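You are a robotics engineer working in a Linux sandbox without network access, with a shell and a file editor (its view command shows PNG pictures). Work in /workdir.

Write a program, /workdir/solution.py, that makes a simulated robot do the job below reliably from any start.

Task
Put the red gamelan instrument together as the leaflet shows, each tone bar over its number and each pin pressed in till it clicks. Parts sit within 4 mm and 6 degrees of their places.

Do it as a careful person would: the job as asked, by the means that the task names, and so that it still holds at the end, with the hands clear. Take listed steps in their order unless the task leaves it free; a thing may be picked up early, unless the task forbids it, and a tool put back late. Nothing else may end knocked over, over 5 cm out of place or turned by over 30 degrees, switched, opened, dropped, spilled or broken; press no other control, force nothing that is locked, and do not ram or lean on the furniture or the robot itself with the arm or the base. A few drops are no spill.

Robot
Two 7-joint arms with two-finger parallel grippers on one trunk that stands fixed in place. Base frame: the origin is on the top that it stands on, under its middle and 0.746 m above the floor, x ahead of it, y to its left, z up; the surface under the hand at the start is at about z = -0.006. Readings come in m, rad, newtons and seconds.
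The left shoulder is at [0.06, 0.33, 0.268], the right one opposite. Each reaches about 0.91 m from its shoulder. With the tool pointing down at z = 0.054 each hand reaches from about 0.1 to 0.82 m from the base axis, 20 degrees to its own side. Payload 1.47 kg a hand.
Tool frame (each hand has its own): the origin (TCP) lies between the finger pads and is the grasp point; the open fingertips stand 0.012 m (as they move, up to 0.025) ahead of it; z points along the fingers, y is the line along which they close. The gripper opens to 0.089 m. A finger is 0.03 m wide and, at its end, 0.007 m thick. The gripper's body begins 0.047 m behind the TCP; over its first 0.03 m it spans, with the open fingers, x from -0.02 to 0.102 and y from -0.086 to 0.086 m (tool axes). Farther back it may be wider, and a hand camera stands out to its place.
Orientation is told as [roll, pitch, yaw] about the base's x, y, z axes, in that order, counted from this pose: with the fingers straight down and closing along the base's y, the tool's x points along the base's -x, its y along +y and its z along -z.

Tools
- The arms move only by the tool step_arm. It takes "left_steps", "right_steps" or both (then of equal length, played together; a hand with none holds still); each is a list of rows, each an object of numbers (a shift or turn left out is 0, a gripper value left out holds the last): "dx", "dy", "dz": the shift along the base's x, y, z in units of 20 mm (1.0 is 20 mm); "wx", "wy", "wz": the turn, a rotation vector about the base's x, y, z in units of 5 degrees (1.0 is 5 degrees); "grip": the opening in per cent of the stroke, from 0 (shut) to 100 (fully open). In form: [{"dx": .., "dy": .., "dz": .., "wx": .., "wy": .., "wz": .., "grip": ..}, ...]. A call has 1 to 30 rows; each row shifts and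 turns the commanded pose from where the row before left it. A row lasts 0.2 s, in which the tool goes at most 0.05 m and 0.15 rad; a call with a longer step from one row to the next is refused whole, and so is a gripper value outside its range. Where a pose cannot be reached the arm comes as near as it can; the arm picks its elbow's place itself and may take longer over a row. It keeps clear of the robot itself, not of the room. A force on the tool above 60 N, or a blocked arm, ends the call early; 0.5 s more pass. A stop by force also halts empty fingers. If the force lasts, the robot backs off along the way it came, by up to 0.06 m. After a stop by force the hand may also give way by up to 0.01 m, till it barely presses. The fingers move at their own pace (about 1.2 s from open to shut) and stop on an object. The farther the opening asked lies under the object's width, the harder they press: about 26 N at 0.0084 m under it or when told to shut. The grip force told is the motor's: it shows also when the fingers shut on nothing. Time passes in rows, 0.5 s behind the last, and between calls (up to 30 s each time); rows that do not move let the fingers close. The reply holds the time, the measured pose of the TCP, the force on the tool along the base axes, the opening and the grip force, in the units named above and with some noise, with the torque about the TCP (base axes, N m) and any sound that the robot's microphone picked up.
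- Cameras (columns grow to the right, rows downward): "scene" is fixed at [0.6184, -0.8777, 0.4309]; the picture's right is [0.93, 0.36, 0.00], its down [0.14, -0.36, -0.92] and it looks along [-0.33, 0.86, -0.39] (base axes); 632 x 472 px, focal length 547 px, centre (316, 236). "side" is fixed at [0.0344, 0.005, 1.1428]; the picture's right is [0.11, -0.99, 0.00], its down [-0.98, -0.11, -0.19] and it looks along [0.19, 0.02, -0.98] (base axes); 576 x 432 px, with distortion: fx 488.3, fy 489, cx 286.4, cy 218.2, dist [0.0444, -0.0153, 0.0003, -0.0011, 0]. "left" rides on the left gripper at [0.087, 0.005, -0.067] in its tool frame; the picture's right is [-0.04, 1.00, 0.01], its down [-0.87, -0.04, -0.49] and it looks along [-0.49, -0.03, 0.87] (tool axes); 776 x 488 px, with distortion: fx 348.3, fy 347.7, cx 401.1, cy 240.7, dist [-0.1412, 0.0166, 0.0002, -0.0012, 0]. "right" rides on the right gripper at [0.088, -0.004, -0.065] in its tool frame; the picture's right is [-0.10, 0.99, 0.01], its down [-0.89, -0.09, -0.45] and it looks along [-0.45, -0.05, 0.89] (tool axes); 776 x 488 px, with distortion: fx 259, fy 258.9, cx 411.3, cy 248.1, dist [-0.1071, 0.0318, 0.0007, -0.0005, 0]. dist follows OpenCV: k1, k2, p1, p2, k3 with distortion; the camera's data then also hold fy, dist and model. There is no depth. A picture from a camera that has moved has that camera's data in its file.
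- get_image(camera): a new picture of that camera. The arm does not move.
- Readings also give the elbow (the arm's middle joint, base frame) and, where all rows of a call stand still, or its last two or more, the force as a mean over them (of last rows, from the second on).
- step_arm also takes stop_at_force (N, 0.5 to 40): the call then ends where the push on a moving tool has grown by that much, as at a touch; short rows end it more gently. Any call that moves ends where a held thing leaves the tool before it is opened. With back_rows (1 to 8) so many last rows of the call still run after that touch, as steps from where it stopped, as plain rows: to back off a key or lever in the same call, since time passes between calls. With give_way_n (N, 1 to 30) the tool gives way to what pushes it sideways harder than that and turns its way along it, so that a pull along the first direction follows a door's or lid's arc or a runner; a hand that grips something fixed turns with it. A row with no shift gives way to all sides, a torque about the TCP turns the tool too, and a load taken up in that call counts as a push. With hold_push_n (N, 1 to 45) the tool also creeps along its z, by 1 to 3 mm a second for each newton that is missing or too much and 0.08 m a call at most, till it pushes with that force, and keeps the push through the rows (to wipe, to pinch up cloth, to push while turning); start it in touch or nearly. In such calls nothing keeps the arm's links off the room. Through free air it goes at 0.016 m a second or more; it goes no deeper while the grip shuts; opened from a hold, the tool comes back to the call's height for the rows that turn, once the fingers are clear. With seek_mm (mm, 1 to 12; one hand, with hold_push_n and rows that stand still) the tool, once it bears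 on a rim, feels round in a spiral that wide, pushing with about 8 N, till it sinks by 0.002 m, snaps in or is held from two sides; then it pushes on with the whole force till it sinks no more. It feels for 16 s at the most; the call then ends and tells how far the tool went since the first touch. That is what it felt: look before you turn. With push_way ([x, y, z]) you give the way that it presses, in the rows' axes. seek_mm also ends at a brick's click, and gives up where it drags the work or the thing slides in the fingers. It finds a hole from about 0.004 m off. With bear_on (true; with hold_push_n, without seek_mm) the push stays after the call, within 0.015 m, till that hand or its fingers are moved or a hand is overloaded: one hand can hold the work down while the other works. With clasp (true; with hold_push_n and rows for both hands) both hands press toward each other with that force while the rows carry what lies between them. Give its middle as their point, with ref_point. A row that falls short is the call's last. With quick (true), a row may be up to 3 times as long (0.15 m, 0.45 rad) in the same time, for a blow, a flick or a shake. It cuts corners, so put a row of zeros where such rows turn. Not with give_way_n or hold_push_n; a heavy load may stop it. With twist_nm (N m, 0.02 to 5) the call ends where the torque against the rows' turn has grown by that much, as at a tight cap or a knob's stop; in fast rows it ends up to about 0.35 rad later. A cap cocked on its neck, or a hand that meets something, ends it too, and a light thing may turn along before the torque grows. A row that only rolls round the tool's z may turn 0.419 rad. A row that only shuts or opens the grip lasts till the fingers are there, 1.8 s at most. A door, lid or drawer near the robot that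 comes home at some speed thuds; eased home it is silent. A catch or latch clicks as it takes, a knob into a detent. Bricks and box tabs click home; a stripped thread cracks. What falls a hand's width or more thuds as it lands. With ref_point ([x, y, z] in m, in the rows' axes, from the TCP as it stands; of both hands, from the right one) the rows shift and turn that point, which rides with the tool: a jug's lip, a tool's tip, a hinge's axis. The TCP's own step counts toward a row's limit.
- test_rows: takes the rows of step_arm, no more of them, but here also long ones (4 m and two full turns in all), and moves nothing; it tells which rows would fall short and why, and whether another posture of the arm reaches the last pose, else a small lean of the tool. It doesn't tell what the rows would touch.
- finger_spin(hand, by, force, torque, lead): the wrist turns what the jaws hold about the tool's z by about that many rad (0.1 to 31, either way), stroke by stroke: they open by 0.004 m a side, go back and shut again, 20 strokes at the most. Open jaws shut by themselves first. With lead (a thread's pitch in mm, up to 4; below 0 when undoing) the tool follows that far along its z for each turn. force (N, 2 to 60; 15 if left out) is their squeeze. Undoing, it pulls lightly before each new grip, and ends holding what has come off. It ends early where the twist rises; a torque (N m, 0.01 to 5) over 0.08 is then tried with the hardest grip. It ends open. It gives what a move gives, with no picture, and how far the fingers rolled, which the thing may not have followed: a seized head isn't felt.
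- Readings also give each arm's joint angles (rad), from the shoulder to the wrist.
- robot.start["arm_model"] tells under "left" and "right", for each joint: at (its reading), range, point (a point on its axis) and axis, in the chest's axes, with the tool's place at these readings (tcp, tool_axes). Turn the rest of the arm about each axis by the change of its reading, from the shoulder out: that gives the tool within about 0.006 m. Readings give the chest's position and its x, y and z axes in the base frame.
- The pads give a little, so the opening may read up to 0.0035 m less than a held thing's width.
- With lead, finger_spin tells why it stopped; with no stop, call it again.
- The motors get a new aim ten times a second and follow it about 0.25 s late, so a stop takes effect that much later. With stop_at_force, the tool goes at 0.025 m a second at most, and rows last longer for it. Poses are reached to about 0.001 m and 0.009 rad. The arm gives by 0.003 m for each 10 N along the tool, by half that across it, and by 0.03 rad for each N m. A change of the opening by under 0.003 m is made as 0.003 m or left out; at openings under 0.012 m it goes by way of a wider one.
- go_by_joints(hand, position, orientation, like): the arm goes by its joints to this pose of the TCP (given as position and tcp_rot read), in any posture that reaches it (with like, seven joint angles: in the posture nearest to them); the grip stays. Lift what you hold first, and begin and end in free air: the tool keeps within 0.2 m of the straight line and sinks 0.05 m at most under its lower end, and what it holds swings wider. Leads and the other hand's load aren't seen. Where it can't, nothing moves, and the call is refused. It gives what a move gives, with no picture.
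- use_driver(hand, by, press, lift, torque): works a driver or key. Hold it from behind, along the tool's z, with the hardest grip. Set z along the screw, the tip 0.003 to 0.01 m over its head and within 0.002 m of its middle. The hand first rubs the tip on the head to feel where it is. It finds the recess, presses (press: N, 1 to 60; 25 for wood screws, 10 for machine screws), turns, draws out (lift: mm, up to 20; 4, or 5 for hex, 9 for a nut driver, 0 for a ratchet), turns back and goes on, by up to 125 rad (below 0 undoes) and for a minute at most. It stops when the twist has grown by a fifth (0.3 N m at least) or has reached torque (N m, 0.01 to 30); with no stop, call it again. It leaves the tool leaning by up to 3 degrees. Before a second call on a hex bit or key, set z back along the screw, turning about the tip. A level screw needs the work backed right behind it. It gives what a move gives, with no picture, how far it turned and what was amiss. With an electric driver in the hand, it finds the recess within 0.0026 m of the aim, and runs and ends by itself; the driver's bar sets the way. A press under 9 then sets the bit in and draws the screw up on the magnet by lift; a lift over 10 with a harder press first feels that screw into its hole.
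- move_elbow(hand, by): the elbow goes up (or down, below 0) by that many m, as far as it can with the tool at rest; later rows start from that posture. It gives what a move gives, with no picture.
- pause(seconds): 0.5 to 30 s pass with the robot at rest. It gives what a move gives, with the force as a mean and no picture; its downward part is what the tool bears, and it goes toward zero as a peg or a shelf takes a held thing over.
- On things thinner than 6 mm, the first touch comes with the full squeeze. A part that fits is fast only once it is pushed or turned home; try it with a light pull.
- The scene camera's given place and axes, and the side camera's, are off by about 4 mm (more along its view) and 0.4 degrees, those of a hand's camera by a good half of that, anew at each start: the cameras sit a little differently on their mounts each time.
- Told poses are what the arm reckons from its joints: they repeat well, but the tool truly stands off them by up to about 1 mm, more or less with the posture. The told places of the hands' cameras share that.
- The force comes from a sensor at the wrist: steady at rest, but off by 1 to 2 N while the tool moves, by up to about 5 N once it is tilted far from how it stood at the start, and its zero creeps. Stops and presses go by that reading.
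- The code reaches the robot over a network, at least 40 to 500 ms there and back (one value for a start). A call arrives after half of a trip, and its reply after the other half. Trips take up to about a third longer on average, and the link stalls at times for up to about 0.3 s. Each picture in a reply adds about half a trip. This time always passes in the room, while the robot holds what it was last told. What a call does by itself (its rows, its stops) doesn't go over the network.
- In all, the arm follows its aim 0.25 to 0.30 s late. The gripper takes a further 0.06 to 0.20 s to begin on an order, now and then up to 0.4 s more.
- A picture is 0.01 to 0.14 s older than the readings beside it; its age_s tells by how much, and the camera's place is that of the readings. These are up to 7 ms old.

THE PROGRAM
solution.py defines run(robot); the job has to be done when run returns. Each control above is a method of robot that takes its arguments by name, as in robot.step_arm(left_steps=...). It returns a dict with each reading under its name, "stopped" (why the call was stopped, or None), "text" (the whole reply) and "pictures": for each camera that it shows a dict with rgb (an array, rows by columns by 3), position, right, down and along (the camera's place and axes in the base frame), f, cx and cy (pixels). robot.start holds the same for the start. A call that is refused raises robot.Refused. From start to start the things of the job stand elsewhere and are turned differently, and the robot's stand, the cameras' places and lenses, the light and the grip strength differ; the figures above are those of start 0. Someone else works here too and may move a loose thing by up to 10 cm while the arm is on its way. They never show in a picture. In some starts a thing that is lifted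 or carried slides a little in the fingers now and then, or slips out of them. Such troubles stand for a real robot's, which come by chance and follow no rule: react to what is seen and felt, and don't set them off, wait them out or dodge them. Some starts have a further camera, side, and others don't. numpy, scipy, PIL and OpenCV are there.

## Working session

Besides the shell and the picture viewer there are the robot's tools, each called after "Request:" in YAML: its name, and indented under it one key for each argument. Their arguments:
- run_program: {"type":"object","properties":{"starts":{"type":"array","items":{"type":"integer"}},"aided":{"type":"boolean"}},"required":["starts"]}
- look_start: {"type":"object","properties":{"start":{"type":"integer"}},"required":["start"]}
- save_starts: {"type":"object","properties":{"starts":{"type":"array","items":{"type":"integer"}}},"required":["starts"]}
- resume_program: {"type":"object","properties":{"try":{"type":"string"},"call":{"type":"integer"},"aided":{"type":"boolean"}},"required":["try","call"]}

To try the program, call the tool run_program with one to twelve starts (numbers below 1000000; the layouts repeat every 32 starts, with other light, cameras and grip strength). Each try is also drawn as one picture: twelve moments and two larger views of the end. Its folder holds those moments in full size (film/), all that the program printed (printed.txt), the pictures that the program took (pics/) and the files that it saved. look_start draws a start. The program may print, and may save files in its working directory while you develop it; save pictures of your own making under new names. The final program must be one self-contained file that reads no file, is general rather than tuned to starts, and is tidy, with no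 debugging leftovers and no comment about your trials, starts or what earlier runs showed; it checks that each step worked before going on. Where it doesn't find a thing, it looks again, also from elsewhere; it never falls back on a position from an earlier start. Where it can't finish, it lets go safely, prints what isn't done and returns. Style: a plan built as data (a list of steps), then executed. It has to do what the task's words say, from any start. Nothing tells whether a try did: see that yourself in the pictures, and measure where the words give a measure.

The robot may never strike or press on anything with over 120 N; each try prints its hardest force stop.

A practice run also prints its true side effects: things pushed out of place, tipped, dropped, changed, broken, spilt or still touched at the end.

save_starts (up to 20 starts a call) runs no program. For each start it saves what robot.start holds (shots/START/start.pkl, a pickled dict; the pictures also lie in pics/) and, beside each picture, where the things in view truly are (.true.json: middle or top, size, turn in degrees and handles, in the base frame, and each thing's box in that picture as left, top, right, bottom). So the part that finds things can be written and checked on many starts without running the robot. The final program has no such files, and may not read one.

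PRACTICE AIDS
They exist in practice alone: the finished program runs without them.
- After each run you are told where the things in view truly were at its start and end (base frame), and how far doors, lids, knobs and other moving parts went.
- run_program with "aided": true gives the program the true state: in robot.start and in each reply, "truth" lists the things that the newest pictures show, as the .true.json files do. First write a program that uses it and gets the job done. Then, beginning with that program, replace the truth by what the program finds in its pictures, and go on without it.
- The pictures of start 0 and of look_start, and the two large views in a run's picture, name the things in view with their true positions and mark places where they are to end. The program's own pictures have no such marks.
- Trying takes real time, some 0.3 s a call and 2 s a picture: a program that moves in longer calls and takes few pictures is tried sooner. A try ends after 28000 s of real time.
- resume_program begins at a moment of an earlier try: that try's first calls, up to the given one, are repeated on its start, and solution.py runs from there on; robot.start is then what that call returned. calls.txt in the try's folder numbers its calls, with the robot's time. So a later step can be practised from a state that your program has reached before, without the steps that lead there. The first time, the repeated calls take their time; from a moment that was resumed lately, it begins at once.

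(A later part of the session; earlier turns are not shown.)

Request:
run_program:
  starts: [48,52,53,55]

```text
start 48: the program ran to its end; ended at 1208 s after 634 calls; force stops 0; side effects: none; picture: runs/025_start48/film.png
truly, at the start (base frame, m): saron trough middle [0.293, -0.16, 0.035], turned -85.0 degrees; tone bar middle [0.382, 0.255, 0.021], turned -3.0 degrees; tone bar middle [0.272, -0.548, 0.02], turned 5.0 degrees; tone bar middle [0.233, 0.266, 0.021], turned 177.0 degrees; tone bar middle [0.317, 0.242, 0.021], turned 171.0 degrees; tone bar middle [0.338, -0.551, 0.02], turned -170.0 degrees; tone bar middle [0.447, 0.233, 0.021], turned -5.0 degrees; tone bar middle [0.209, -0.544, 0.02], turned -179.0 degrees; end scroll middle [0.444, 0.054, 0.05], turned -130.0 degrees; end scroll middle [0.598, -0.497, 0.016], turned 13.0 degrees; wooden mallet middle [0.427, -0.531, 0.025], turned -86.0 degrees; bar pin middle [0.544, 0.223, 0.003], turned 4.0 degrees; bar pin middle [0.514, -0.251, 0.004], turned 69.0 degrees; bar pin middle [0.429, -0.218, 0.004], turned -93.0 degrees; bar pin middle [0.518, -0.165, 0.004], turned -39.0 degrees; bar pin middle [0.123, -0.101, 0.004], turned -48.0 degrees
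truly, at the end (base frame, m): saron trough middle [0.293, -0.16, 0.035], turned -85.0 degrees; tone bar middle [0.302, 0.014, 0.059], turned -85.0 degrees; tone bar middle [0.307, -0.043, 0.059], turned -85.0 degrees; tone bar middle [0.313, -0.1, 0.059], turned -84.0 degrees; tone bar middle [0.318, -0.158, 0.059], turned -85.0 degrees; tone bar middle [0.323, -0.213, 0.059], turned -84.0 degrees; tone bar middle [0.328, -0.273, 0.059], turned -85.0 degrees; tone bar middle [0.334, -0.328, 0.059], turned -85.0 degrees; end scroll middle [0.34, -0.39, 0.076], turned -84.0 degrees; end scroll middle [0.296, 0.075, 0.076], turned 95.0 degrees; wooden mallet middle [0.21, -0.159, 0.031], turned -84.0 degrees; bar pin middle [0.257, -0.048, 0.056], turned 101.0 degrees; bar pin middle [0.266, -0.105, 0.056], turned 95.0 degrees; bar pin middle [0.301, -0.332, 0.056], turned 89.0 degrees; bar pin middle [0.283, -0.219, 0.056], turned 92.0 degrees; bar pin middle [0.292, -0.275, 0.056], turned 95.0 degrees
The instrument is complete.
real 1515 cpu 162 sim 1208 calls 634 MB 478

start 52: the program ran to its end; ended at 1574 s after 695 calls; force stops 0; side effects: none; picture: runs/025_start52/film.png
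truly, at the start (base frame, m): saron trough middle [0.265, 0.001, 0.038], turned -77.0 degrees; tone bar middle [0.384, -0.376, 0.024], turned -176.0 degrees; tone bar middle [0.327, 0.371, 0.024], turned 166.0 degrees; tone bar middle [0.454, -0.378, 0.024], turned 13.0 degrees; tone bar middle [0.257, 0.401, 0.024], turned 178.0 degrees; tone bar middle [0.412, 0.386, 0.024], turned 164.0 degrees; tone bar middle [0.17, 0.405, 0.024], turned 20.0 degrees; tone bar middle [0.321, -0.369, 0.024], turned -179.0 degrees; end scroll middle [0.54, 0.242, 0.017], turned -108.0 degrees; end scroll middle [0.537, -0.171, 0.052], turned 102.0 degrees; wooden mallet middle [0.544, -0.376, 0.028], turned -77.0 degrees; bar pin middle [0.557, -0.019, 0.006], turned -3.0 degrees; bar pin middle [0.55, 0.366, 0.006], turned 78.0 degrees; bar pin middle [0.555, 0.035, 0.006], turned -114.0 degrees; bar pin middle [0.55, -0.112, 0.006], turned 90.0 degrees; bar pin middle [0.422, 0.171, 0.006], turned 144.0 degrees
truly, at the end (base frame, m): saron trough middle [0.265, 0.001, 0.038], turned -77.0 degrees; tone bar middle [0.249, 0.175, 0.061], turned -77.0 degrees; tone bar middle [0.263, 0.119, 0.061], turned -77.0 degrees; tone bar middle [0.277, 0.063, 0.061], turned -76.0 degrees; tone bar middle [0.289, 0.007, 0.061], turned -77.0 degrees; tone bar middle [0.304, -0.049, 0.061], turned -76.0 degrees; tone bar middle [0.315, -0.106, 0.061], turned -77.0 degrees; tone bar middle [0.33, -0.161, 0.061], turned -76.0 degrees; end scroll middle [0.344, -0.22, 0.079], turned -77.0 degrees; end scroll middle [0.235, 0.234, 0.079], turned 103.0 degrees; wooden mallet middle [0.183, -0.011, 0.034], turned -77.0 degrees; bar pin middle [0.247, -0.003, 0.058], turned -85.0 degrees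; bar pin middle [0.214, 0.107, 0.058], turned 96.0 degrees; bar pin middle [0.264, -0.058, 0.058], turned -70.0 degrees; bar pin middle [0.231, 0.052, 0.058], turned -82.0 degrees; bar pin middle [0.281, -0.114, 0.058], turned -67.0 degrees
Trying to fit the left scroll: go_by_joints was refused: it found no way there; nothing moved
Trying to fit the right scroll: the fingers did not get hold of the scroll
The instrument is complete.
real 1888 cpu 174 sim 1574 calls 695 MB 490

start 53: the program ran to its end; ended at 1534 s after 773 calls; force stops 0; side effects: none; picture: runs/025_start53/film.png
truly, at the start (base frame, m): saron trough middle [0.286, 0.048, 0.032], turned -93.0 degrees; tone bar middle [0.196, 0.507, 0.016], turned 149.0 degrees; tone bar middle [0.28, -0.364, 0.018], turned 163.0 degrees; tone bar middle [0.331, 0.46, 0.016], turned 148.0 degrees; tone bar middle [0.415, 0.412, 0.016], turned 141.0 degrees; tone bar middle [0.347, -0.397, 0.018], turned 163.0 degrees; tone bar middle [0.286, 0.491, 0.016], turned -35.0 degrees; tone bar middle [0.215, -0.343, 0.018], turned 171.0 degrees; end scroll middle [0.464, 0.295, 0.013], turned -127.0 degrees; end scroll middle [0.533, -0.26, 0.013], turned -17.0 degrees; wooden mallet middle [0.445, -0.368, 0.022], turned -90.0 degrees; bar pin middle [0.518, 0.074, 0.001], turned 43.0 degrees; bar pin middle [0.503, -0.118, 0.001], turned 167.0 degrees; bar pin middle [0.587, 0.378, 0.001], turned -118.0 degrees; bar pin middle [0.495, -0.059, 0.001], turned -126.0 degrees; bar pin middle [0.128, 0.117, 0.001], turned 95.0 degrees
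truly, at the end (base frame, m): saron trough middle [0.286, 0.048, 0.032], turned -93.0 degrees; tone bar middle [0.32, 0.216, 0.055], turned -93.0 degrees; tone bar middle [0.318, 0.16, 0.055], turned -93.0 degrees; tone bar middle [0.314, 0.103, 0.055], turned -93.0 degrees; tone bar middle [0.312, 0.046, 0.055], turned -93.0 degrees; tone bar middle [0.308, -0.009, 0.055], turned -93.0 degrees; tone bar middle [0.305, -0.066, 0.055], turned -92.0 degrees; tone bar middle [0.303, -0.123, 0.055], turned -93.0 degrees; end scroll middle [0.3, -0.182, 0.073], turned -93.0 degrees; end scroll middle [0.323, 0.277, 0.073], turned 87.0 degrees; wooden mallet middle [0.205, 0.06, 0.028], turned -93.0 degrees; bar pin middle [0.269, -0.007, 0.052], turned 86.0 degrees; bar pin middle [0.267, 0.219, 0.052], turned -101.0 degrees; bar pin middle [0.267, 0.163, 0.052], turned -95.0 degrees; bar pin middle [0.268, 0.106, 0.052], turned -88.0 degrees; bar pin middle [0.269, -0.064, 0.052], turned 101.0 degrees
Trying to fit the right scroll: the fingers did not get hold of the scroll
Trying to fit the right scroll: the fingers did not get hold of the scroll
Trying to fit the right scroll: the fingers did not get hold of the scroll
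The instrument is complete.
real 1843 cpu 202 sim 1534 calls 773 MB 490

start 55: the program ran to its end; ended at 1485 s after 797 calls; force stops 0; side effects: none; picture: runs/025_start55/film.png
truly, at the start (base frame, m): saron trough middle [0.313, 0.136, 0.03], turned -89.0 degrees; tone bar middle [0.277, -0.219, 0.017], turned -15.0 degrees; tone bar middle [0.383, 0.549, 0.017], turned 2.0 degrees; tone bar middle [0.155, -0.182, 0.017], turned -23.0 degrees; tone bar middle [0.338, -0.235, 0.017], turned 177.0 degrees; tone bar middle [0.468, 0.543, 0.017], turned 176.0 degrees; tone bar middle [0.218, -0.211, 0.017], turned -24.0 degrees; tone bar middle [0.308, 0.584, 0.017], turned 157.0 degrees; end scroll middle [0.549, 0.356, 0.013], turned 154.0 degrees; end scroll middle [0.475, -0.044, 0.044], turned 76.0 degrees; wooden mallet middle [0.578, -0.214, 0.006], turned 69.0 degrees; bar pin middle [0.554, 0.225, 0.001], turned 103.0 degrees; bar pin middle [0.454, 0.424, 0.001], turned -35.0 degrees; bar pin middle [0.465, 0.012, 0.001], turned 8.0 degrees; bar pin middle [0.532, 0.159, 0.001], turned -91.0 degrees; bar pin middle [0.445, -0.136, 0.001], turned 170.0 degrees
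truly, at the end (base frame, m): saron trough middle [0.314, 0.136, 0.03], turned -89.0 degrees; tone bar middle [0.334, 0.299, 0.053], turned -89.0 degrees; tone bar middle [0.335, 0.245, 0.053], turned -88.0 degrees; tone bar middle [0.336, 0.191, 0.053], turned -88.0 degrees; tone bar middle [0.338, 0.137, 0.053], turned -88.0 degrees; tone bar middle [0.338, 0.081, 0.053], turned -89.0 degrees; tone bar middle [0.34, 0.028, 0.053], turned -89.0 degrees; tone bar middle [0.34, -0.026, 0.053], turned -89.0 degrees; end scroll middle [0.342, -0.083, 0.07], turned -89.0 degrees; end scroll middle [0.332, 0.355, 0.07], turned 92.0 degrees; wooden mallet middle [0.235, 0.142, 0.027], turned -89.0 degrees; bar pin middle [0.301, 0.081, 0.05], turned 79.0 degrees; bar pin middle [0.292, 0.189, 0.05], turned -88.0 degrees; bar pin middle [0.31, -0.027, 0.05], turned 102.0 degrees; bar pin middle [0.296, 0.135, 0.05], turned -84.0 degrees; bar pin middle [0.305, 0.027, 0.05], turned -93.0 degrees
Trying to press in the pin of tone bar 2: the fingers did not get hold of the pin
Trying to fit the right scroll: the fingers did not get hold of the scroll
Trying to fit the right scroll: the fingers did not get hold of the scroll
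Trying to fit the right scroll: the fingers did not get hold of the scroll
Trying to fit the right scroll: the fingers did not get hold of the scroll
The instrument is complete.
real 1856 cpu 249 sim 1485 calls 797 MB 474
```

```bash
cd /workdir && grep -n '!! carry_out\|make_room\|REFUSED\|thud' runs/025_start*/log.txt | cut -c1-220
```

```text
runs/025_start48/log.txt:376:[349 663s] REFUSED go_by_joints right [0.6, 0.26, 0.0, 1.87, -0.0, 1.01, 2.1] [0.92, -0.07, 0.0, 2.55, 0.13, 0.04, -0.7] it found no way there; nothing moved
runs/025_start52/log.txt:607:[563 1260s] REFUSED go_by_joints left [0.6, 1.22, 1.53, 0.36, -1.36, 1.86, -0.36] [0.38, -0.12, 0.77, 1.71, -0.66, 1.7, -0.8] it found no way there; nothing moved
runs/025_start52/log.txt:610:[564 1262s] !! carry_out e97 go_by_joints was refused: it found no way there; nothing moved
runs/025_start52/log.txt:613:[566 1263s] REFUSED go_by_joints left [0.6, 1.22, 1.53, 0.36, -1.36, 1.86, -0.36] [0.56, 0.54, 0.77, 1.19, -0.63, 1.47, -1.05] it found no way there; nothing moved
runs/025_start52/log.txt:674:[622 1410s] !! carry_out e109 the fingers did not get hold of the scroll
runs/025_start53/log.txt:376:[352 690s] REFUSED go_by_joints left [1.32, -0.05, 0.08, 2.26, 0.01, 0.93, -1.86] [0.85, -0.02, 0.0, 2.4, 1.16, 0.4, 1.5] it found no way there; nothing moved
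runs/025_start53/log.txt:720:[671 1318s] !! carry_out e116 the fingers did not get hold of the scroll
runs/025_start53/log.txt:735:[684 1348s] !! carry_out e120 the fingers did not get hold of the scroll
runs/025_start53/log.txt:751:[698 1381s] !! carry_out e124 the fingers did not get hold of the scroll
runs/025_start55/log.txt:316:[296 544s] !! carry_out e64 the fingers did not get hold of the pin
runs/025_start55/log.txt:442:[413 753s] REFUSED go_by_joints left [-0.77, -0.5, -0.0, 1.48, -0.0, 2.17, 0.8] [0.22, 0.09, 0.0, 2.03, -0.05, 1.0, 1.81] it found no way there; nothing moved
runs/025_start55/log.txt:515:[481 877s] REFUSED go_by_joints right [0.85, 0.92, 0.08, 0.9, -0.21, 1.17, -2.41] [0.82, -0.04, 0.0, 2.44, 1.73, 0.43, 0.72] it found no way there; nothing moved
runs/025_start55/log.txt:728:[678 1246s] !! carry_out e119 the fingers did not get hold of the scroll
runs/025_start55/log.txt:745:[693 1284s] !! carry_out e123 the fingers did not get hold of the scroll
runs/025_start55/log.txt:762:[708 1317s] !! carry_out e127 the fingers did not get hold of the scroll
runs/025_start55/log.txt:779:[723 1352s] !! carry_out e131 the fingers did not get hold of the scroll
runs/025_start55/log.txt:789:[732 1367s] make_room e138 <scroll [549.  355.7  12.7] 0.63> -> False (0.0s)
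```

```bash
cd /workdir && cat src/90_job.py
```

```text
# --------------------------------------------------------------------------
# The job
# --------------------------------------------------------------------------

Step = namedtuple("Step", "task kind seat entry engaged push pinned", defaults=[None])
LIGHT_TOUCH, TOUCH, FIRM_PUSH, ATTEMPTS = 4.0, 6.0, 50.0, 12
PECKS = np.array([(0, 0), (0, 0), (3, 0), (-3, 0), (1.5, 2.7), (-1.5, -2.7), (-1.5, 2.7), (1.5, -2.7), (6, 0), (-6, 0), (9, 0), (-9, 0)]) * MM


def build_plan(scale):
    """The leaflet's steps.

    A seat is told in the trough's frame. A part enters at entry above it, is led in with the force push,
    and may be let go once it is lower than engaged. A pin goes through the bar of the step pinned, and is
    then pressed till it clicks.
    """
    bars = []
    bars += [Bar(scale, index, bars) for index in range(7)]
    pin, scroll, mallet = Pin(scale), Scroll(scale), Mallet(scale)
    laying = [Step(f"lay {bar.name} over its number", bar, pose(at=(x, 0, 0.008)), 0.019, 0.004, 4) for bar, x in zip(bars, BAR_X)]
    pinning = [Step(f"press in the pin of {step.kind.name}", pin, pose(UPRIGHT, (x, -y, 0.022)), 0.032, PIN_ENGAGED, 8, step)
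               for step, x, y in zip(laying, BAR_X, BAR_HOLE_Y)]
    return [*laying, *pinning,
            Step("fit the left scroll", scroll, pose(UPRIGHT, -MORTISE_X * EX), 0.022, 0.007, 10),
            Step("fit the right scroll", scroll, HALF_TURN @ pose(UPRIGHT, -MORTISE_X * EX), 0.022, 0.007, 10),
            Step("lay the mallet in its cradles", mallet, pose(turn(EZ, -np.pi / 2), (-0.008, -0.108, -0.0205)), 0.014, 0.009, 4)]


class Job:
    def __init__(self, robot):
        self.room = Room()
        self.body = Body(robot, self.room)
        self.stock = Stock(self.body, self.room)
        self.planner = Planner(self.body, self.room, self.stock)
        self.attitudes, self.attempts, self.begun = dict.fromkeys(HANDS, TOOL_DOWN), Counter(), set()

    def creep(self, hand, goal, force=TOUCH, speed=0.025):
        """Moves toward the goal till the hand feels that force; returns how far short it stays."""
        self.body.glide(hand, goal, speed, stop_at_force=force)
        return norm(self.body.tool(hand)[:3, 3] - goal[:3, 3])

    def measure_load(self, hand, view):
        """Finds how the load lies between the pads, along which it may have slid or turned."""
        load, tool = self.body.loads[hand], self.body.tool(hand)
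        shape, pads = load.kind.shape, tool @ pose(at=0.018 * EZ)
        x, z, pitch = combos(np.arange(-12, 13, 2) * MM, np.arange(-6, 11, 2) * MM, np.arange(-32, 33, 4) * DEGREE)
        slips = pose(turn(EY, pitch), np.c_[x, 0 * x, z]) @ inv(pads) @ tool @ load.frame
        doubts = 0.3 * np.tanh(norm(np.c_[2 * x, z, 0.04 * pitch]) / 0.01)
        held = slips[np.argmax(shape.match([view], pads @ slips, 0.002) - doubts)]
        twist, share = fit_edges([view], lambda twist, _: shape.edges(pads @ nudge(twist) @ held, view.eye), shape.paint.tint,
                                 (0.002, 0.0004, 0.002, 0.002, 0.02, 0.003), (8, 5, 3))
        if share < 0.3:
            raise Setback(f"the {load.kind.name} has turned in the fingers")
        load.frame = inv(tool) @ pads @ nudge(twist) @ held

    def take_hold(self, hand, part):
        """Notes the part as the hand's load; the pads have centred it and set it square."""
        kind, tool = part.kind, self.body.tool(hand)
        held, pads = inv(tool) @ part.frame, pose(at=0.018 * EZ)
        across = unit(held[1, :3] * [1, 0, 1]) if kind.shape.is_round else np.round(held[1, :3])
        across = held[:3, :3] @ across
        if across[1] > 0.97:
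            held = pads @ nudge(np.r_[0, 0, 0, np.cross(across, EY)]) @ inv(pads) @ held
        points = carry(held, kind.points)
        y = points[(np.abs(points[:, 0]) < FINGER_HALF) & (points[:, 2] < tip_reach(self.body.opening(hand))), 1]
        self.body.loads[hand] = Part(kind, shifted(held, -(y.min() + y.max()) / 2 * EY) if len(y) else held)

    def pick_up(self, part, way, clutter):
        body, hand, tool = self.body, way.hand, part.frame @ way.grasp["tool"]
        self.planner.misses.append(tool)
        body.travel(hand, way.postures)
        body.grip(hand, way.opening)
        if self.creep(hand, backed(tool, STANDOFF)) > 0.005:
            raise Setback(f"the hand met something above the {part.kind.name}")
        view = body.look(hand)
        sight = np.linspace(part.points[::5], view.eye, 30)
        in_sight = view.sees(sight[0]) & (clutter.distance(sight[2:]) > 0.003).all(0)
        if in_sight.mean() > 0.6 and not part.kind.shows(view, part.frame):
            raise Setback(f"the {part.kind.name} is no longer where it was")
        if self.creep(hand, tool, LIGHT_TOUCH) > 0.004 or body.grip(hand, 0) < EMPTY:
            self.creep(hand, backed(body.tool(hand), STANDOFF), 20)
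            raise Setback(f"the fingers did not get hold of the {part.kind.name}")
        self.stock.loose.remove(part)
        self.take_hold(hand, part)
        self.attitudes[hand] = tool[:3, :3]
        if self.creep(hand, shifted(body.tool(hand), 0.03 * EZ), 40) > 0.015:
            self.stock.loose.append(self.let_go(hand, -STANDOFF * tool[:3, 2]))
            raise Setback(f"the {part.kind.name} does not come free")
        body.rise(hand)
        self.planner.misses.pop()

    def let_go(self, hand, away):
        """Opens the fingers a little and draws them back by that shift; returns the part as it was left."""
        body = self.body
        load, tool, body.loads[hand] = body.loads[hand], body.tool(hand), None
        body.grip(hand, eased(body.opening(hand), 0.005))
        self.creep(hand, shifted(body.tool(hand), away), 20)
        return Part(load.kind, tool @ load.frame)

    def set_down(self, hand):
        goal = self.planner.resting_place(hand, self.body.loads[hand], self.attitudes[hand])
        if goal.cost >= NEVER:
            raise Setback("there is no free place on the table")
        self.planner.rests.append(goal.tool[:3, 3])
        self.body.travel(hand, goal.postures)
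        if self.creep(hand, shifted(goal.tool, 0.01 * EZ)) < 0.005:
            self.creep(hand, shifted(goal.tool, -0.04 * EZ), 3, 0.01)
        self.stock.loose.append(self.let_go(hand, 0.03 * EZ))

    def hand_over(self, giver, seat):
        body, taker, load = self.body, OTHER[giver], self.body.loads[giver]
        cost, grasp, postures = self.planner.meeting(giver, load.kind, inv(load.frame), body.opening(giver), seat)
        if cost >= NEVER:
            raise Setback(f"the {load.kind.name} cannot be handed over as it is held")
        body.travel(giver, postures[giver][::-1])
        body.rise(taker)
        body.grip(taker, eased(grasp["width"], 0.006))
        body.follow(taker, body.route(taker, postures[taker][0], True))
        tool = body.tool(giver) @ load.frame @ grasp["tool"]
        body.move(taker, backed(tool, 0.03), 0.05)
        if self.creep(taker, tool, LIGHT_TOUCH) < 0.003:
            with suppress(Slip):
                body.grip(taker, 0)
        if abs(body.opening(taker) - grasp["width"]) > 0.005:
            body.grip(taker, eased(grasp["width"], 0.006))
            self.creep(taker, backed(body.tool(taker), STANDOFF), 20)
            raise Setback(f"the {taker} hand did not get hold of the {load.kind.name}")
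        self.take_hold(taker, Part(load.kind, tool @ inv(grasp["tool"])))
        self.attitudes[taker] = TOOL_DOWN
        self.let_go(giver, -STANDOFF * body.tool(giver)[:3, 2])
        return taker

    def make_room(self, part, clutter):
        """Slides the pins' block back by a finger's breadth if it hems the part in; tells whether it did."""
        body, back, (hand, goal) = self.body, self.room.trough[:3, 1], self.planner.wedging(part, clutter)
        if goal.cost >= NEVER or self.attempts["make room"] >= 3:
            return False
        self.attempts["make room"] += 1
        body.travel(hand, goal.postures)
        body.grip(hand, 0)
        if self.creep(hand, backed(goal.tool, STANDOFF)) < 0.005 and self.creep(hand, goal.tool, LIGHT_TOUCH) < 0.004:
            self.creep(hand, shifted(goal.tool, 0.026 * back), TOUCH, 0.01)
            self.creep(hand, shifted(body.tool(hand), -0.004 * back))
        self.creep(hand, backed(body.tool(hand), STANDOFF), 20)
        return True

    def lift(self, kind, seat, reluctance):
        """Picks up a part of this kind, for the seat or, with none, to shift it; returns the way it was taken.

        If another kind of part lies over it, that one is picked up instead, to be shifted.
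        """
        parts, views = self.stock.seek(kind, reluctance)
        clutters = {part: Clutter(self.room, part, views) for part in parts}
        ways = {part: self.planner.choose(part, seat, clutter) for part, clutter in clutters.items()}
        part, way = min(ways.items(), key=lambda option: option[1].cost)
        if seat is not None and way.cost + 3 * self.planner.missed(part) > kind.shift_cost + 6:
            for other in self.stock.believed:
                if other.kind not in kind.family and KDTree(other.points[:, :2]).query(part.points[:, :2])[0].min() < 0.012:
                    return self.lift(other.kind, None, lambda rival: 10 * norm(rival.centre - other.centre))
            if self.make_room(part, clutters[part]):
                return self.lift(kind, seat, reluctance)
        if way.cost >= NEVER:
            self.planner.misses.append(part.frame)
            raise Setback(f"the fingers cannot get at the {kind.name}")
        self.pick_up(part, way, clutters[part])
        return way

    def fetch(self, kind, seat):
        """Gets a part of this kind into a hand, held ready for the seat; returns the hand."""
        def reluctance(part):
            hemmed_in = self.room.fixtures[1].distance(part.centre) < LANE
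            return 0.3 * (self.planner.missed(part) + hemmed_in - norm(part.centre - seat[:3, 3])) - (not part.views)

        for _ in range(4):
            way = self.lift(kind, seat, reluctance)
            if way.grasp["use"] != SHIFT:
                return way.hand if way.grasp["use"] == FIT else self.hand_over(way.hand, seat)
            self.set_down(way.hand)
        raise Setback(f"no {kind.name} could be fetched")

    def hole_offset(self, laying, view):
        """How far the hole of a bar that is to be pinned lies off its socket."""
        bar, seat = laying.kind, self.room.place(laying.seat)
        seen = bar.seen_near([view], seat)
        return np.zeros(3) if seen is None else carry(seen - seat, -bar.hole_y * EY) * [1, 1, 0]

    def seen_seat(self, seat, view):
        """The seat as the view shows it, which has to be about where it was."""
        seen = self.room.trough_drift([view]) @ seat
        if norm(seen[:3, 3] - seat[:3, 3]) > 0.005:
            raise Setback("the trough has moved")
        return seen

    def lead_in(self, hand, step, bottom):
        """Pushes a load that has entered on, each time from where the hand has given way to; returns how far short it stays."""
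        mark, engaged = step.entry * self.room.scale - 0.002, step.engaged * self.room.scale
        while engaged <= (short := self.body.tool(hand)[2, 3] - bottom) < mark:
            self.creep(hand, shifted(self.body.tool(hand), -(short + 0.005) * EZ), step.push, 0.012)
            mark = short - MM
        return short

    def insert(self, hand, step):
        """Lowers the load into its seat, feeling round if it is blocked; a pin draws its bar into line on the way."""
        body, room, load = self.body, self.room, self.body.loads[hand]
        goal = self.planner.landing(hand, load.kind, inv(load.frame), body.opening(hand), room.place(step.seat))
        if goal.cost >= NEVER:
            raise Setback(f"the {load.kind.name} cannot be fitted as it is held")
        seat, entry = goal.tool @ load.frame, step.entry * room.scale * EZ
        body.travel(hand, goal.postures)
        for peck in PECKS:
            first = step.task not in self.begun
            self.begun.add(step.task)
            self.creep(hand, shifted(seat @ inv(load.frame), entry + 0.018 * EZ))
            view, aim = body.look(hand), seat
            view.block([Solid(carry(body.tool(hand), load.corners))])
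            if isinstance(load.kind, Bar):
                self.measure_load(hand, view)
                aim = self.seen_seat(seat, view)
            elif first:
                self.seen_seat(seat, view)
            tool = aim @ inv(load.frame)
            tool = shifted(tool, unit(tool[:3, :2] @ peck * [1, 1, 0]) * norm(peck))
            stops = [entry + 0.005 * EZ, entry - 0.008 * EZ]
            if step.pinned:
                stops = [*(stops + self.hole_offset(step.pinned, view)), entry - 0.009 * EZ]
            for stop in stops:
                if body.glide(hand, shifted(tool, stop), 0.012, stop_at_force=LIGHT_TOUCH):
                    break
            short = self.lead_in(hand, step, tool[2, 3])
            if short < step.engaged * room.scale:
                return
            body.move(hand, shifted(body.tool(hand), entry + (0.012 - min(short, entry[2])) * EZ), 0.04)
        raise Setback(f"the {load.kind.name} does not go in")

    def go_over(self, step):
        """Brings an empty hand over the step's seat; returns the hand."""
        options = [(goal.cost, hand, goal.postures) for hand in HANDS
                   for _, goal in self.planner.fittings(hand, step.kind, self.room.place(step.seat))]
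        if not options:
            raise NoWay("neither hand gets over the place")
        _, hand, postures = cheapest(options)
        self.body.travel(hand, postures)
        return hand

    def press(self, hand, step):
        """Presses a pin home with the shut fingertips, in small steps that make up for the arm's giving way."""
        body, pin = self.body, Part(step.kind, self.room.place(step.seat))
        top = pose(body.tool(hand)[:3, :3], [*pin.frame[:2, 3], pin.points[:, 2].max()])
        home = backed(top, tip_reach(0) - carry(inv(top), pin.points)[:, 2].min())
        body.grip(hand, 0)
        self.creep(hand, shifted(home, 0.024 * EZ))
        self.creep(hand, shifted(home, -0.008 * EZ), 3, 0.008)
        pushed = np.zeros(6)
        for _ in range(30):
            miss, force = twist_between(body.tool(hand), home), body.force(hand)
            play = 0.005 if "snap" in body.heard else 0.0025 if force[2] > FIRM_PUSH else 0
            if play or not -0.022 < miss[2] < 0.004:
                break
            push = np.r_[0.9 * miss[:2] + 0.0003 * force[:2], -0.003, 0.9 * miss[3:]]
            pushed += push
            if body.step(hand, push, 0.008):
                pushed[:] = 0
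        body.step(hand, np.r_[0.012 * EZ, 0, 0, 0] - pushed, 0.06)
        if abs(miss[2]) >= play:
            raise Setback("the pin did not click home")

    def carry_out(self, step):
        """Does one step; if an earlier try got to the seat, it first looks at what that try has left."""
        body, room, stock = self.body, self.room, self.stock
        body.heard, again = "", step.task in self.begun
        if again and stock.inspect(step):
            if step.pinned:
                self.press(self.go_over(step), step)
        elif again and step.pinned and not stock.inspect(step.pinned):
            stock.loose.append(Part(step.pinned.kind, room.place(room.fitted.pop(step.pinned.task).seat)))
            raise Setback(f"{step.pinned.kind.name} has left its place")
        else:
            hand = self.fetch(step.kind, room.place(step.seat))
            self.insert(hand, step)
            stock.loose.append(self.let_go(hand, -0.035 * body.tool(hand)[:3, 2]))
            if step.pinned:
                self.press(hand, step)
            body.rise(hand)
            if not (step.pinned or (isinstance(step.kind, Bar) and stock.sits(step, [body.look(hand)])) or stock.inspect(step)):
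                raise Setback(f"the {step.kind.name} is not seen in its place")
        room.fitted[step.task], self.planner.rests = step, []
        stock.loose = [part for part in stock.loose if part.kind is not step.kind or norm(part.centre - room.seated[-1].centre) > 0.025]

    def recover(self):
        """Empties the hands and lifts them clear; what has slipped out is expected below."""
        body = self.body
        for hand, load in body.loads.items():
            body.loads[hand] = None
            if load and body.grip(hand, 0) < EMPTY:
                frame = body.tool(hand) @ load.frame
                self.stock.loose.append(Part(load.kind, shifted(frame, (self.room.table_z + 0.02 - frame[2, 3]) * EZ)))
            elif load:
                body.loads[hand] = load
                self.set_down(hand)
            body.rise(hand)

    def withdraw(self):
        for hand in HANDS:
            self.body.park(hand)

    def attempt(self, task, action, *arguments):
        """Tries the action once, starting with empty hands; tells whether it worked."""
        try:
            self.recover()
            action(*arguments)
        except Setback as setback:
            print(f"Trying to {task}: {setback}")
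            self.attempts[task] += setback.attempts
            return False
        return True

    def persist(self, task, action):
        return any(self.attempt(task, action) for _ in range(ATTEMPTS))

    def execute(self, plan):
        """Takes the steps in their order, as far as it gets."""
        while (to_do := [step for step in plan if step.task not in self.room.fitted]) and self.attempts[to_do[0].task] < ATTEMPTS:
            self.attempt(to_do[0].task, self.carry_out, to_do[0])
        if not self.persist("take the hands away", self.withdraw):
            print("Not done: take the hands away")
        print("Not done: " + "; ".join(step.task for step in to_do) if to_do else "The instrument is complete.")


def run(robot):
    job = Job(robot)
    if not job.persist("measure the room", job.stock.measure_room):
        print("Not done: the trough was not found, so nothing is fitted.")
        return
    plan = build_plan(job.room.scale)
    for kind, count in Counter(step.kind.family[0] for step in plan).items():
        job.stock.take_stock(kind, job.stock.overviews, 3 + 3 * count)
    job.execute(plan)
```

View /workdir/runs/025_start55/film.png

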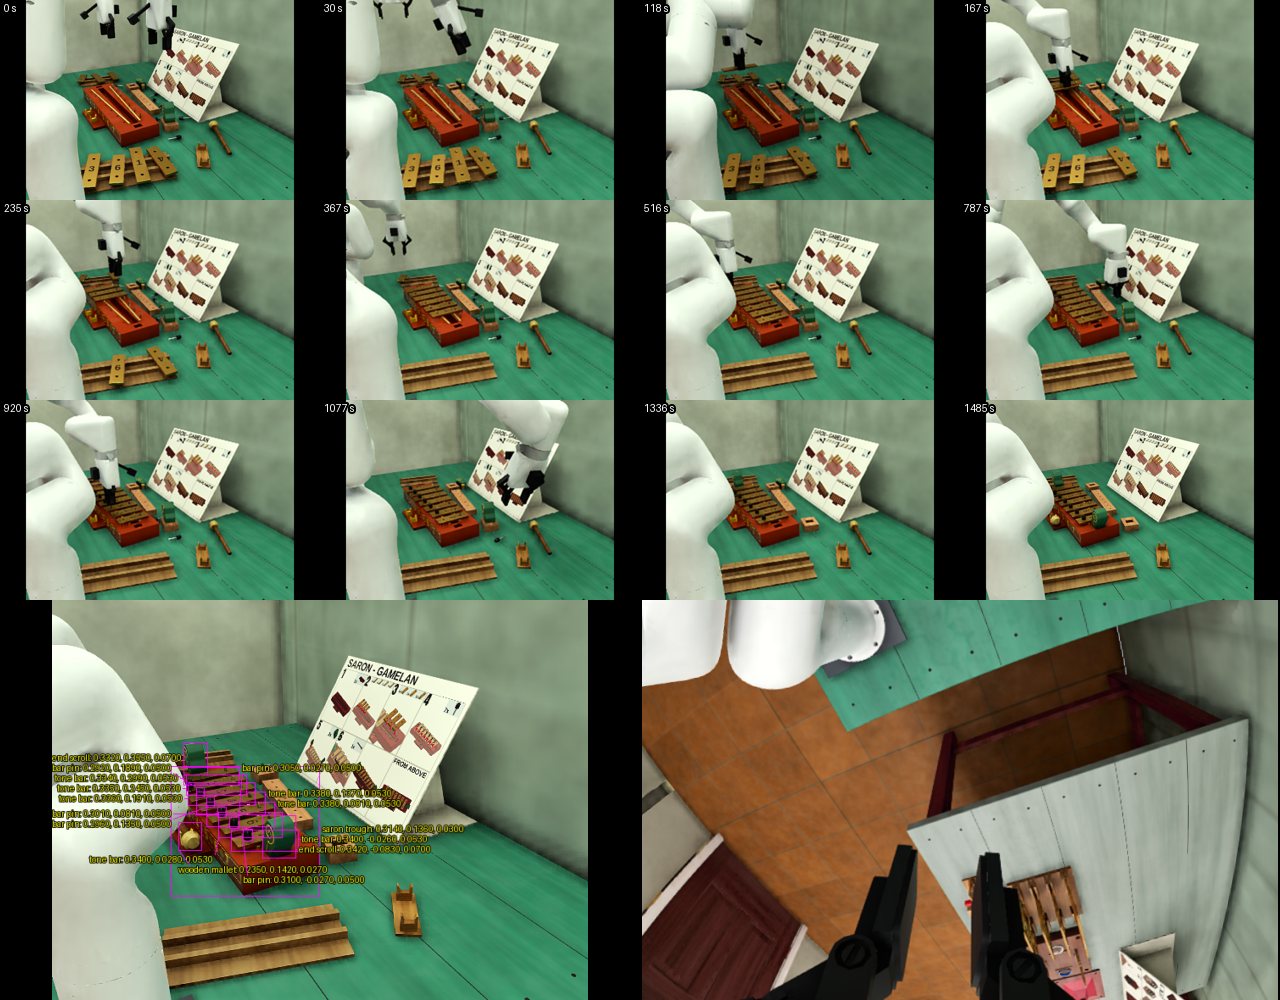

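```bash
cd /workdir && ./lg 025_start55 660 760 170
```

```text
[660 1206s] l st [0. 0. 23.8] p [332.1 355. 168.9] F [-0.7 -0.4 -0.1] w 47.1
[661 1209s] l go p [486.2 251.5 253.4] F [-0.6 0.1 -0.3] w 47.1
[663 1211s] l st [-152.1 1.2 -22.8] p [333.7 253.6 230.2] F [-0.2 -0.6 0. ] w 47.1
[665 1213s] l st [-79. 5.7 6.1] p [253.9 259.6 236.1] F [-1.2 -0.1 -0.2] w 47.1
[666 1213s] trough_drift 0 -> [0.4 0.4 -0. 0. 0. 0. ] (0.0s)
[666 1213s] follow_trough -> [0. -0. 0. 0. 0. -0.] (0.0s)
[666 1213s] trough_drift -> [0.4 0.4 -0. 0. 0. 0. ] (0.0s)
[666 1213s] seen_near -> [-1.3 -0. -0.4 0. -0.1 0. ] (0.2s)
[666 1213s] sits e118 fit the left scroll -> True (0.2s)
[666 1213s] >> carry_out e119 fit the right scroll
[667 1216s] l go p [407.8 312.4 240.1] F [-0.6 -0.7 -0.1] w 47.1
[669 1219s] l st [137.1 -46.5 3.2] p [543.5 266.4 243.7] F [-0.4 -0.5 -0.1] w 47.1
[671 1221s] l st [91. -50.4 13. ] p [634.1 215.9 256.3] F [-0.7 -0.3 -0.2] w 47.1
[672 1221s] take_stock e120 scroll 0.07 -> <scroll [549.3 356. 12.7] 0.62> (10.1s)
[672 1221s] choose e121 <scroll [549.3 356. 12.7] 0.62> -> Way(3.4 left use 1 c 0.0 w 16 o 22) (0.8s)
[672 1221s] >> pick_up e122 <scroll [549.3 356. 12.7] 0.62> Way(3.4 left use 1 c 0.0 w 16 o 22)
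[673 1235s] l go p [541.4 313.3 169. ] F [-0.1 -0.5 -0.1] w 47.1
[674 1237s] l st [0 0 0] p [542. 313.8 169.3] F [-0.6 -0.4 -0.2] w 22.4
[675 1241s] l st [-0.8 -0. -92.7] sf=6.0 p [541.5 313.7 75.9] F [-0.2 -0.3 -0.1] w 22.4
[677 1244s] l st [-0.3 0.1 -49.3] sf=4.0 p [541.8 313.6 44.4] F [-0.3 -0.2 -0.5] w 22.4 TOUCH
[678 1246s] l st [0.1 -0. 50. ] sf=20 p [541.7 313.6 95.3] F [-0.6 -0.4 -0.3] w 22.4
[678 1246s] !! pick_up e122 the fingers did not get hold of the scroll
[678 1246s] !! carry_out e119 the fingers did not get hold of the scroll
[679 1248s] l st [0. 0. 73.6] p [541.1 313.6 168.4] F [-0.4 -0.1 -0.3] w 22.4
[679 1248s] >> carry_out e123 fit the right scroll
[680 1250s] l go p [415.7 396.4 207.8] F [-0.5 -0.8 -0.4] w 22.4
[682 1252s] l st [123.1 -45.9 -4.7] p [539.7 349.3 202.9] F [0.1 -0.4 -0.3] w 22.4
[684 1254s] l st [75.1 -46.9 8.4] p [613.8 303.2 211.5] F [-0.3 -0.3 -0.2] w 22.4
[685 1254s] take_stock e124 scroll 0.07 -> <scroll [549. 355.4 12.7] 0.62> (6.3s)
[685 1254s] choose e125 <scroll [549. 355.4 12.7] 0.62> -> Way(3.9 right use 1 c 0.3 w 16 o 22) (1.3s)
[685 1254s] >> pick_up e126 <scroll [549. 355.4 12.7] 0.62> Way(3.9 right use 1 c 0.3 w 16 o 22)
[686 1266s] l go p [216.1 485.6 559.5] F [-0.5 -0.1 -0.3] w 22.4
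[687 1268s] r go p [581. -197.8 277.2] F [-0.7 -0.2 0.1] w 0.0
[688 1271s] r go p [526.7 280.1 169.3] F [-0.8 0. 0.6] w 0.0
[689 1274s] r st [0 0 0] p [525.7 280.5 169. ] F [-0.6 0. 0.9] w 22.0
[690 1278s] r st [0.4 0.4 -101. ] sf=6.0 p [526.3 280.7 68.1] F [-0.7 0.2 0.9] w 22.0
[692 1282s] r st [10.5 22.8 -43.4] sf=4.0 p [535.6 300.3 34.5] F [-0.7 0. 0.7] w 22.0 TOUCH
[693 1284s] r st [-10.8 -22.6 43.3] sf=20 p [524.1 276.7 76. ] F [-0.6 0. 0.3] w 22.0
[693 1284s] !! pick_up e126 the fingers did not get hold of the scroll
[693 1284s] !! carry_out e123 the fingers did not get hold of the scroll
[694 1286s] r st [0. 0. 92.9] p [524. 275.7 168.6] F [-0.7 0.2 0.4] w 22.0
[694 1286s] >> carry_out e127 fit the right scroll
[695 1288s] r go p [550.2 -339.8 544.3] F [-0.7 0.3 0.5] w 22.0
[696 1290s] r go p [215.2 -485.4 560.1] F [-0.3 0.2 0.2] w 22.0
[697 1295s] l go p [406.9 432.7 169.8] F [0.2 -0.5 -0.3] w 22.4
[699 1298s] l st [120.8 -40.9 23.4] p [528. 391.7 193.5] F [0. -0.5 -0.6] w 22.4
[701 1299s] l st [83.2 -52.5 34.7] p [610.7 340.6 227.7] F [-0.5 -0.6 -0.4] w 22.4
[702 1299s] take_stock e128 scroll 0.07 -> <scroll [548.9 355.7 12.7] 0.66> (3.8s)
[702 1299s] choose e129 <scroll [548.9 355.7 12.7] 0.66> -> Way(5.4 left use 1 c 0.1 w 16 o 28) (0.7s)
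[702 1299s] >> pick_up e130 <scroll [548.9 355.7 12.7] 0.66> Way(5.4 left use 1 c 0.1 w 16 o 28)
[703 1307s] l go p [539.4 310.2 168.8] F [-0.3 -0.2 -0.2] w 22.4
[704 1308s] l st [0 0 0] p [539.4 310.2 168.8] F [-0.4 -0.2 -0.2] w 28.3
[705 1312s] l st [0.1 -0.2 -92.2] sf=6.0 p [539.1 309.8 76.1] F [-0.4 -0.6 -0.3] w 28.3
[707 1315s] l st [0.4 0.2 -49.5] sf=4.0 p [539. 309.9 45. ] F [-0.5 0. 0.5] w 28.3 TOUCH
[708 1317s] l st [0.2 -0.1 50. ] sf=20 p [539.5 310. 94.6] F [-0.1 -0.2 -0.4] w 28.3
[708 1317s] !! pick_up e130 the fingers did not get hold of the scroll
[708 1317s] !! carry_out e127 the fingers did not get hold of the scroll
[709 1319s] l st [0. 0. 74.3] p [539. 309.9 169.2] F [-0.4 -0.4 -0.3] w 28.3
[709 1319s] >> carry_out e131 fit the right scroll
[710 1321s] l go p [420.8 399.2 209. ] F [0.2 -0.3 -0.2] w 28.3
[712 1323s] l st [113.1 -43.9 -5.1] p [534.5 354.7 203.9] F [-0.4 -0.4 -0.2] w 28.3
[714 1325s] l st [84.3 -51.8 8.9] p [618.9 303.3 213.2] F [0. 0.2 0.3] w 28.3
[715 1325s] take_stock e132 scroll 0.07 -> <scroll [549. 355.5 12.7] 0.57> (6.9s)
[715 1325s] choose e133 <scroll [549. 355.5 12.7] 0.57> -> Way(6.9 right use 1 c 2.8 w 16 o 28) (1.3s)
[715 1325s] >> pick_up e134 <scroll [549. 355.5 12.7] 0.57> Way(6.9 right use 1 c 2.8 w 16 o 28)
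[716 1336s] l go p [215.5 485.9 560.4] F [-0.5 -0.4 -0.4] w 28.3
[717 1338s] r go p [566.2 -332.2 463.6] F [0.2 1.1 0.4] w 22.0
[718 1340s] r go p [524.6 276.1 169.5] F [-0.7 0.1 1. ] w 22.0
[719 1342s] r st [0 0 0] p [523.6 276.9 168.5] F [-0.8 0.1 1. ] w 27.9
[720 1346s] r st [0.2 -0.1 -92.4] sf=6.0 p [523.4 276.7 76.1] F [-0.7 0.2 0.8] w 27.9
[722 1350s] r st [11.2 22.7 -43.3] sf=4.0 p [534.3 298.6 37.8] F [-0.7 0.3 0.7] w 27.9 TOUCH
[723 1352s] r st [-10.9 -22.7 43.2] sf=20 p [522.9 274.7 80.7] F [-0.7 0.3 1. ] w 27.9
[723 1352s] !! pick_up e134 the fingers did not get hold of the scroll
[723 1352s] !! carry_out e131 the fingers did not get hold of the scroll
[724 1354s] r st [0. 0. 88.2] p [521.9 274.3 167. ] F [-0.7 0.2 0.5] w 27.9
[724 1354s] >> carry_out e135 fit the right scroll
[725 1356s] r go p [560.6 -282.9 546.4] F [-0.4 0.5 0.7] w 27.9
[726 1358s] r go p [215.3 -485.6 560.5] F [-0.3 0.6 -0.1] w 27.9
[727 1362s] l go p [405.3 426.8 169.9] F [-0.1 -0.3 -0.5] w 28.3
[729 1365s] l st [113.9 -33.6 20.3] p [519.2 393. 190.4] F [-0.4 -0.3 -0.1] w 28.3
[731 1367s] l st [96.1 -56.5 39.3] p [614.7 337.6 229.8] F [-0.8 0.2 0.3] w 28.3
[732 1367s] take_stock e136 scroll 0.07 -> <scroll [549. 355.7 12.7] 0.63> (6.5s)
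[732 1367s] choose e137 <scroll [549. 355.7 12.7] 0.63> -> Way(8.2 left use 1 c 2.6 w 16 o 22) (1.0s)
[732 1367s] make_room e138 <scroll [549. 355.7 12.7] 0.63> -> False (0.0s)
[732 1367s] >> pick_up e139 <scroll [549. 355.7 12.7] 0.63> Way(8.2 left use 1 c 2.6 w 16 o 22)
[733 1377s] l go p [539.6 309.9 169. ] F [-0.4 -0.7 -0.5] w 28.3
[734 1378s] l st [0 0 0] p [539.6 310.1 169.3] F [-0.5 -0.6 -0.3] w 22.4
[735 1382s] l st [0.2 -0.1 -83.4] sf=6.0 p [539.8 310.1 85.2] F [-0.5 -0.4 -0.4] w 22.4
[737 1385s] l st [-0. -0.1 -49.3] sf=4.0 p [539.9 309.9 36.8] F [-0.3 -0.6 -0.6] w 22.4
[738 1386s] l st [0 0 0] p [539.8 309.8 36.6] F [-0.4 -0.5 -0.3] w 16.7
[739 1388s] l st [0. 0. 30.] sf=40 p [539.7 309.6 66.5] F [-0.5 -0.5 -1. ] w 16.7
[740 1389s] l st [0. 0. 112.2] p [539.3 310.4 178.8] F [0. -0.6 -1.4] w 16.7
[740 1389s] >> hand_over e140 left
[741 1393s] l go p [291.5 -69.2 187.7] F [-0.5 -0.2 -1.2] w 16.7
[742 1394s] r st [0 0 0] p [215.5 -485.3 560.2] F [-0.4 0.8 0.1] w 48.8
[743 1396s] r go p [317. -196.6 239.2] F [-1. -0.8 1.2] w 48.8
[744 1397s] r st [-0.9 17.5 -10.7] p [316.4 -179.3 228.2] F [-0.7 -0.5 1.2] w 48.8
[745 1399s] r st [-2.1 26.1 -14.7] sf=4.0 p [314.4 -152.9 213.4] F [-0.6 -0.6 1.2] w 48.8
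[746 1400s] r st [0 0 0] p [314.3 -153. 213.5] F [-0.6 -0.6 1.5] w 37.2
[747 1401s] l st [0 0 0] p [291.7 -69.2 187.5] F [-0.4 -0.8 -0.8] w 26.8
[748 1404s] l st [-13.9 23.7 41.8] sf=20 p [277.5 -45.2 229.9] F [-1.2 -0.8 -0.6] w 26.8
[748 1404s] >> insert e141 right fit the right scroll
[749 1406s] l go p [488.4 279.6 452.7] F [-0.7 -0.4 -0.3] w 26.8
[750 1408s] l go p [215.3 485.7 560. ] F [-0.2 -0.1 -0.5] w 26.8
[751 1411s] r go p [259.2 -75.7 285.5] F [-0.9 -0.4 -0.4] w 37.2
[752 1413s] r go p [342. -81.1 220.6] F [-0.5 0.6 -0.7] w 37.2
[753 1417s] r st [0.2 -0.5 -72.1] sf=6.0 p [342. -81.6 148.6] F [-0.6 0.4 -0.3] w 37.2
[754 1417s] trough_drift -> [0.4 -0. -0. 0. 0. -0. ] (0.0s)
[755 1419s] r st [0.2 0. -13.1] sf=4.0 p [342.7 -81.6 135.8] F [-0.5 0.4 -0.3] w 37.2
[756 1421s] r st [-0.5 0. -13.3] sf=4.0 p [341.5 -81.4 122.5] F [-0.7 0.7 -0.3] w 37.2
[757 1423s] r st [0. 0. -17.6] sf=10 p [342.1 -81.4 111.1] F [-1. 0.2 0.9] w 37.2 TOUCH
[758 1424s] r st [0 0 0] p [342.2 -81.4 111. ] F [-0.6 0.6 0.4] w 47.1
[759 1426s] r st [0.1 -0.1 35. ] sf=20 p [341.4 -81.9 145.8] F [-0.5 0.5 -0.3] w 47.1
[760 1427s] r st [0. 0. 23.1] p [341.6 -81.4 169. ] F [-0.1 1.3 0.1] w 47.1
```

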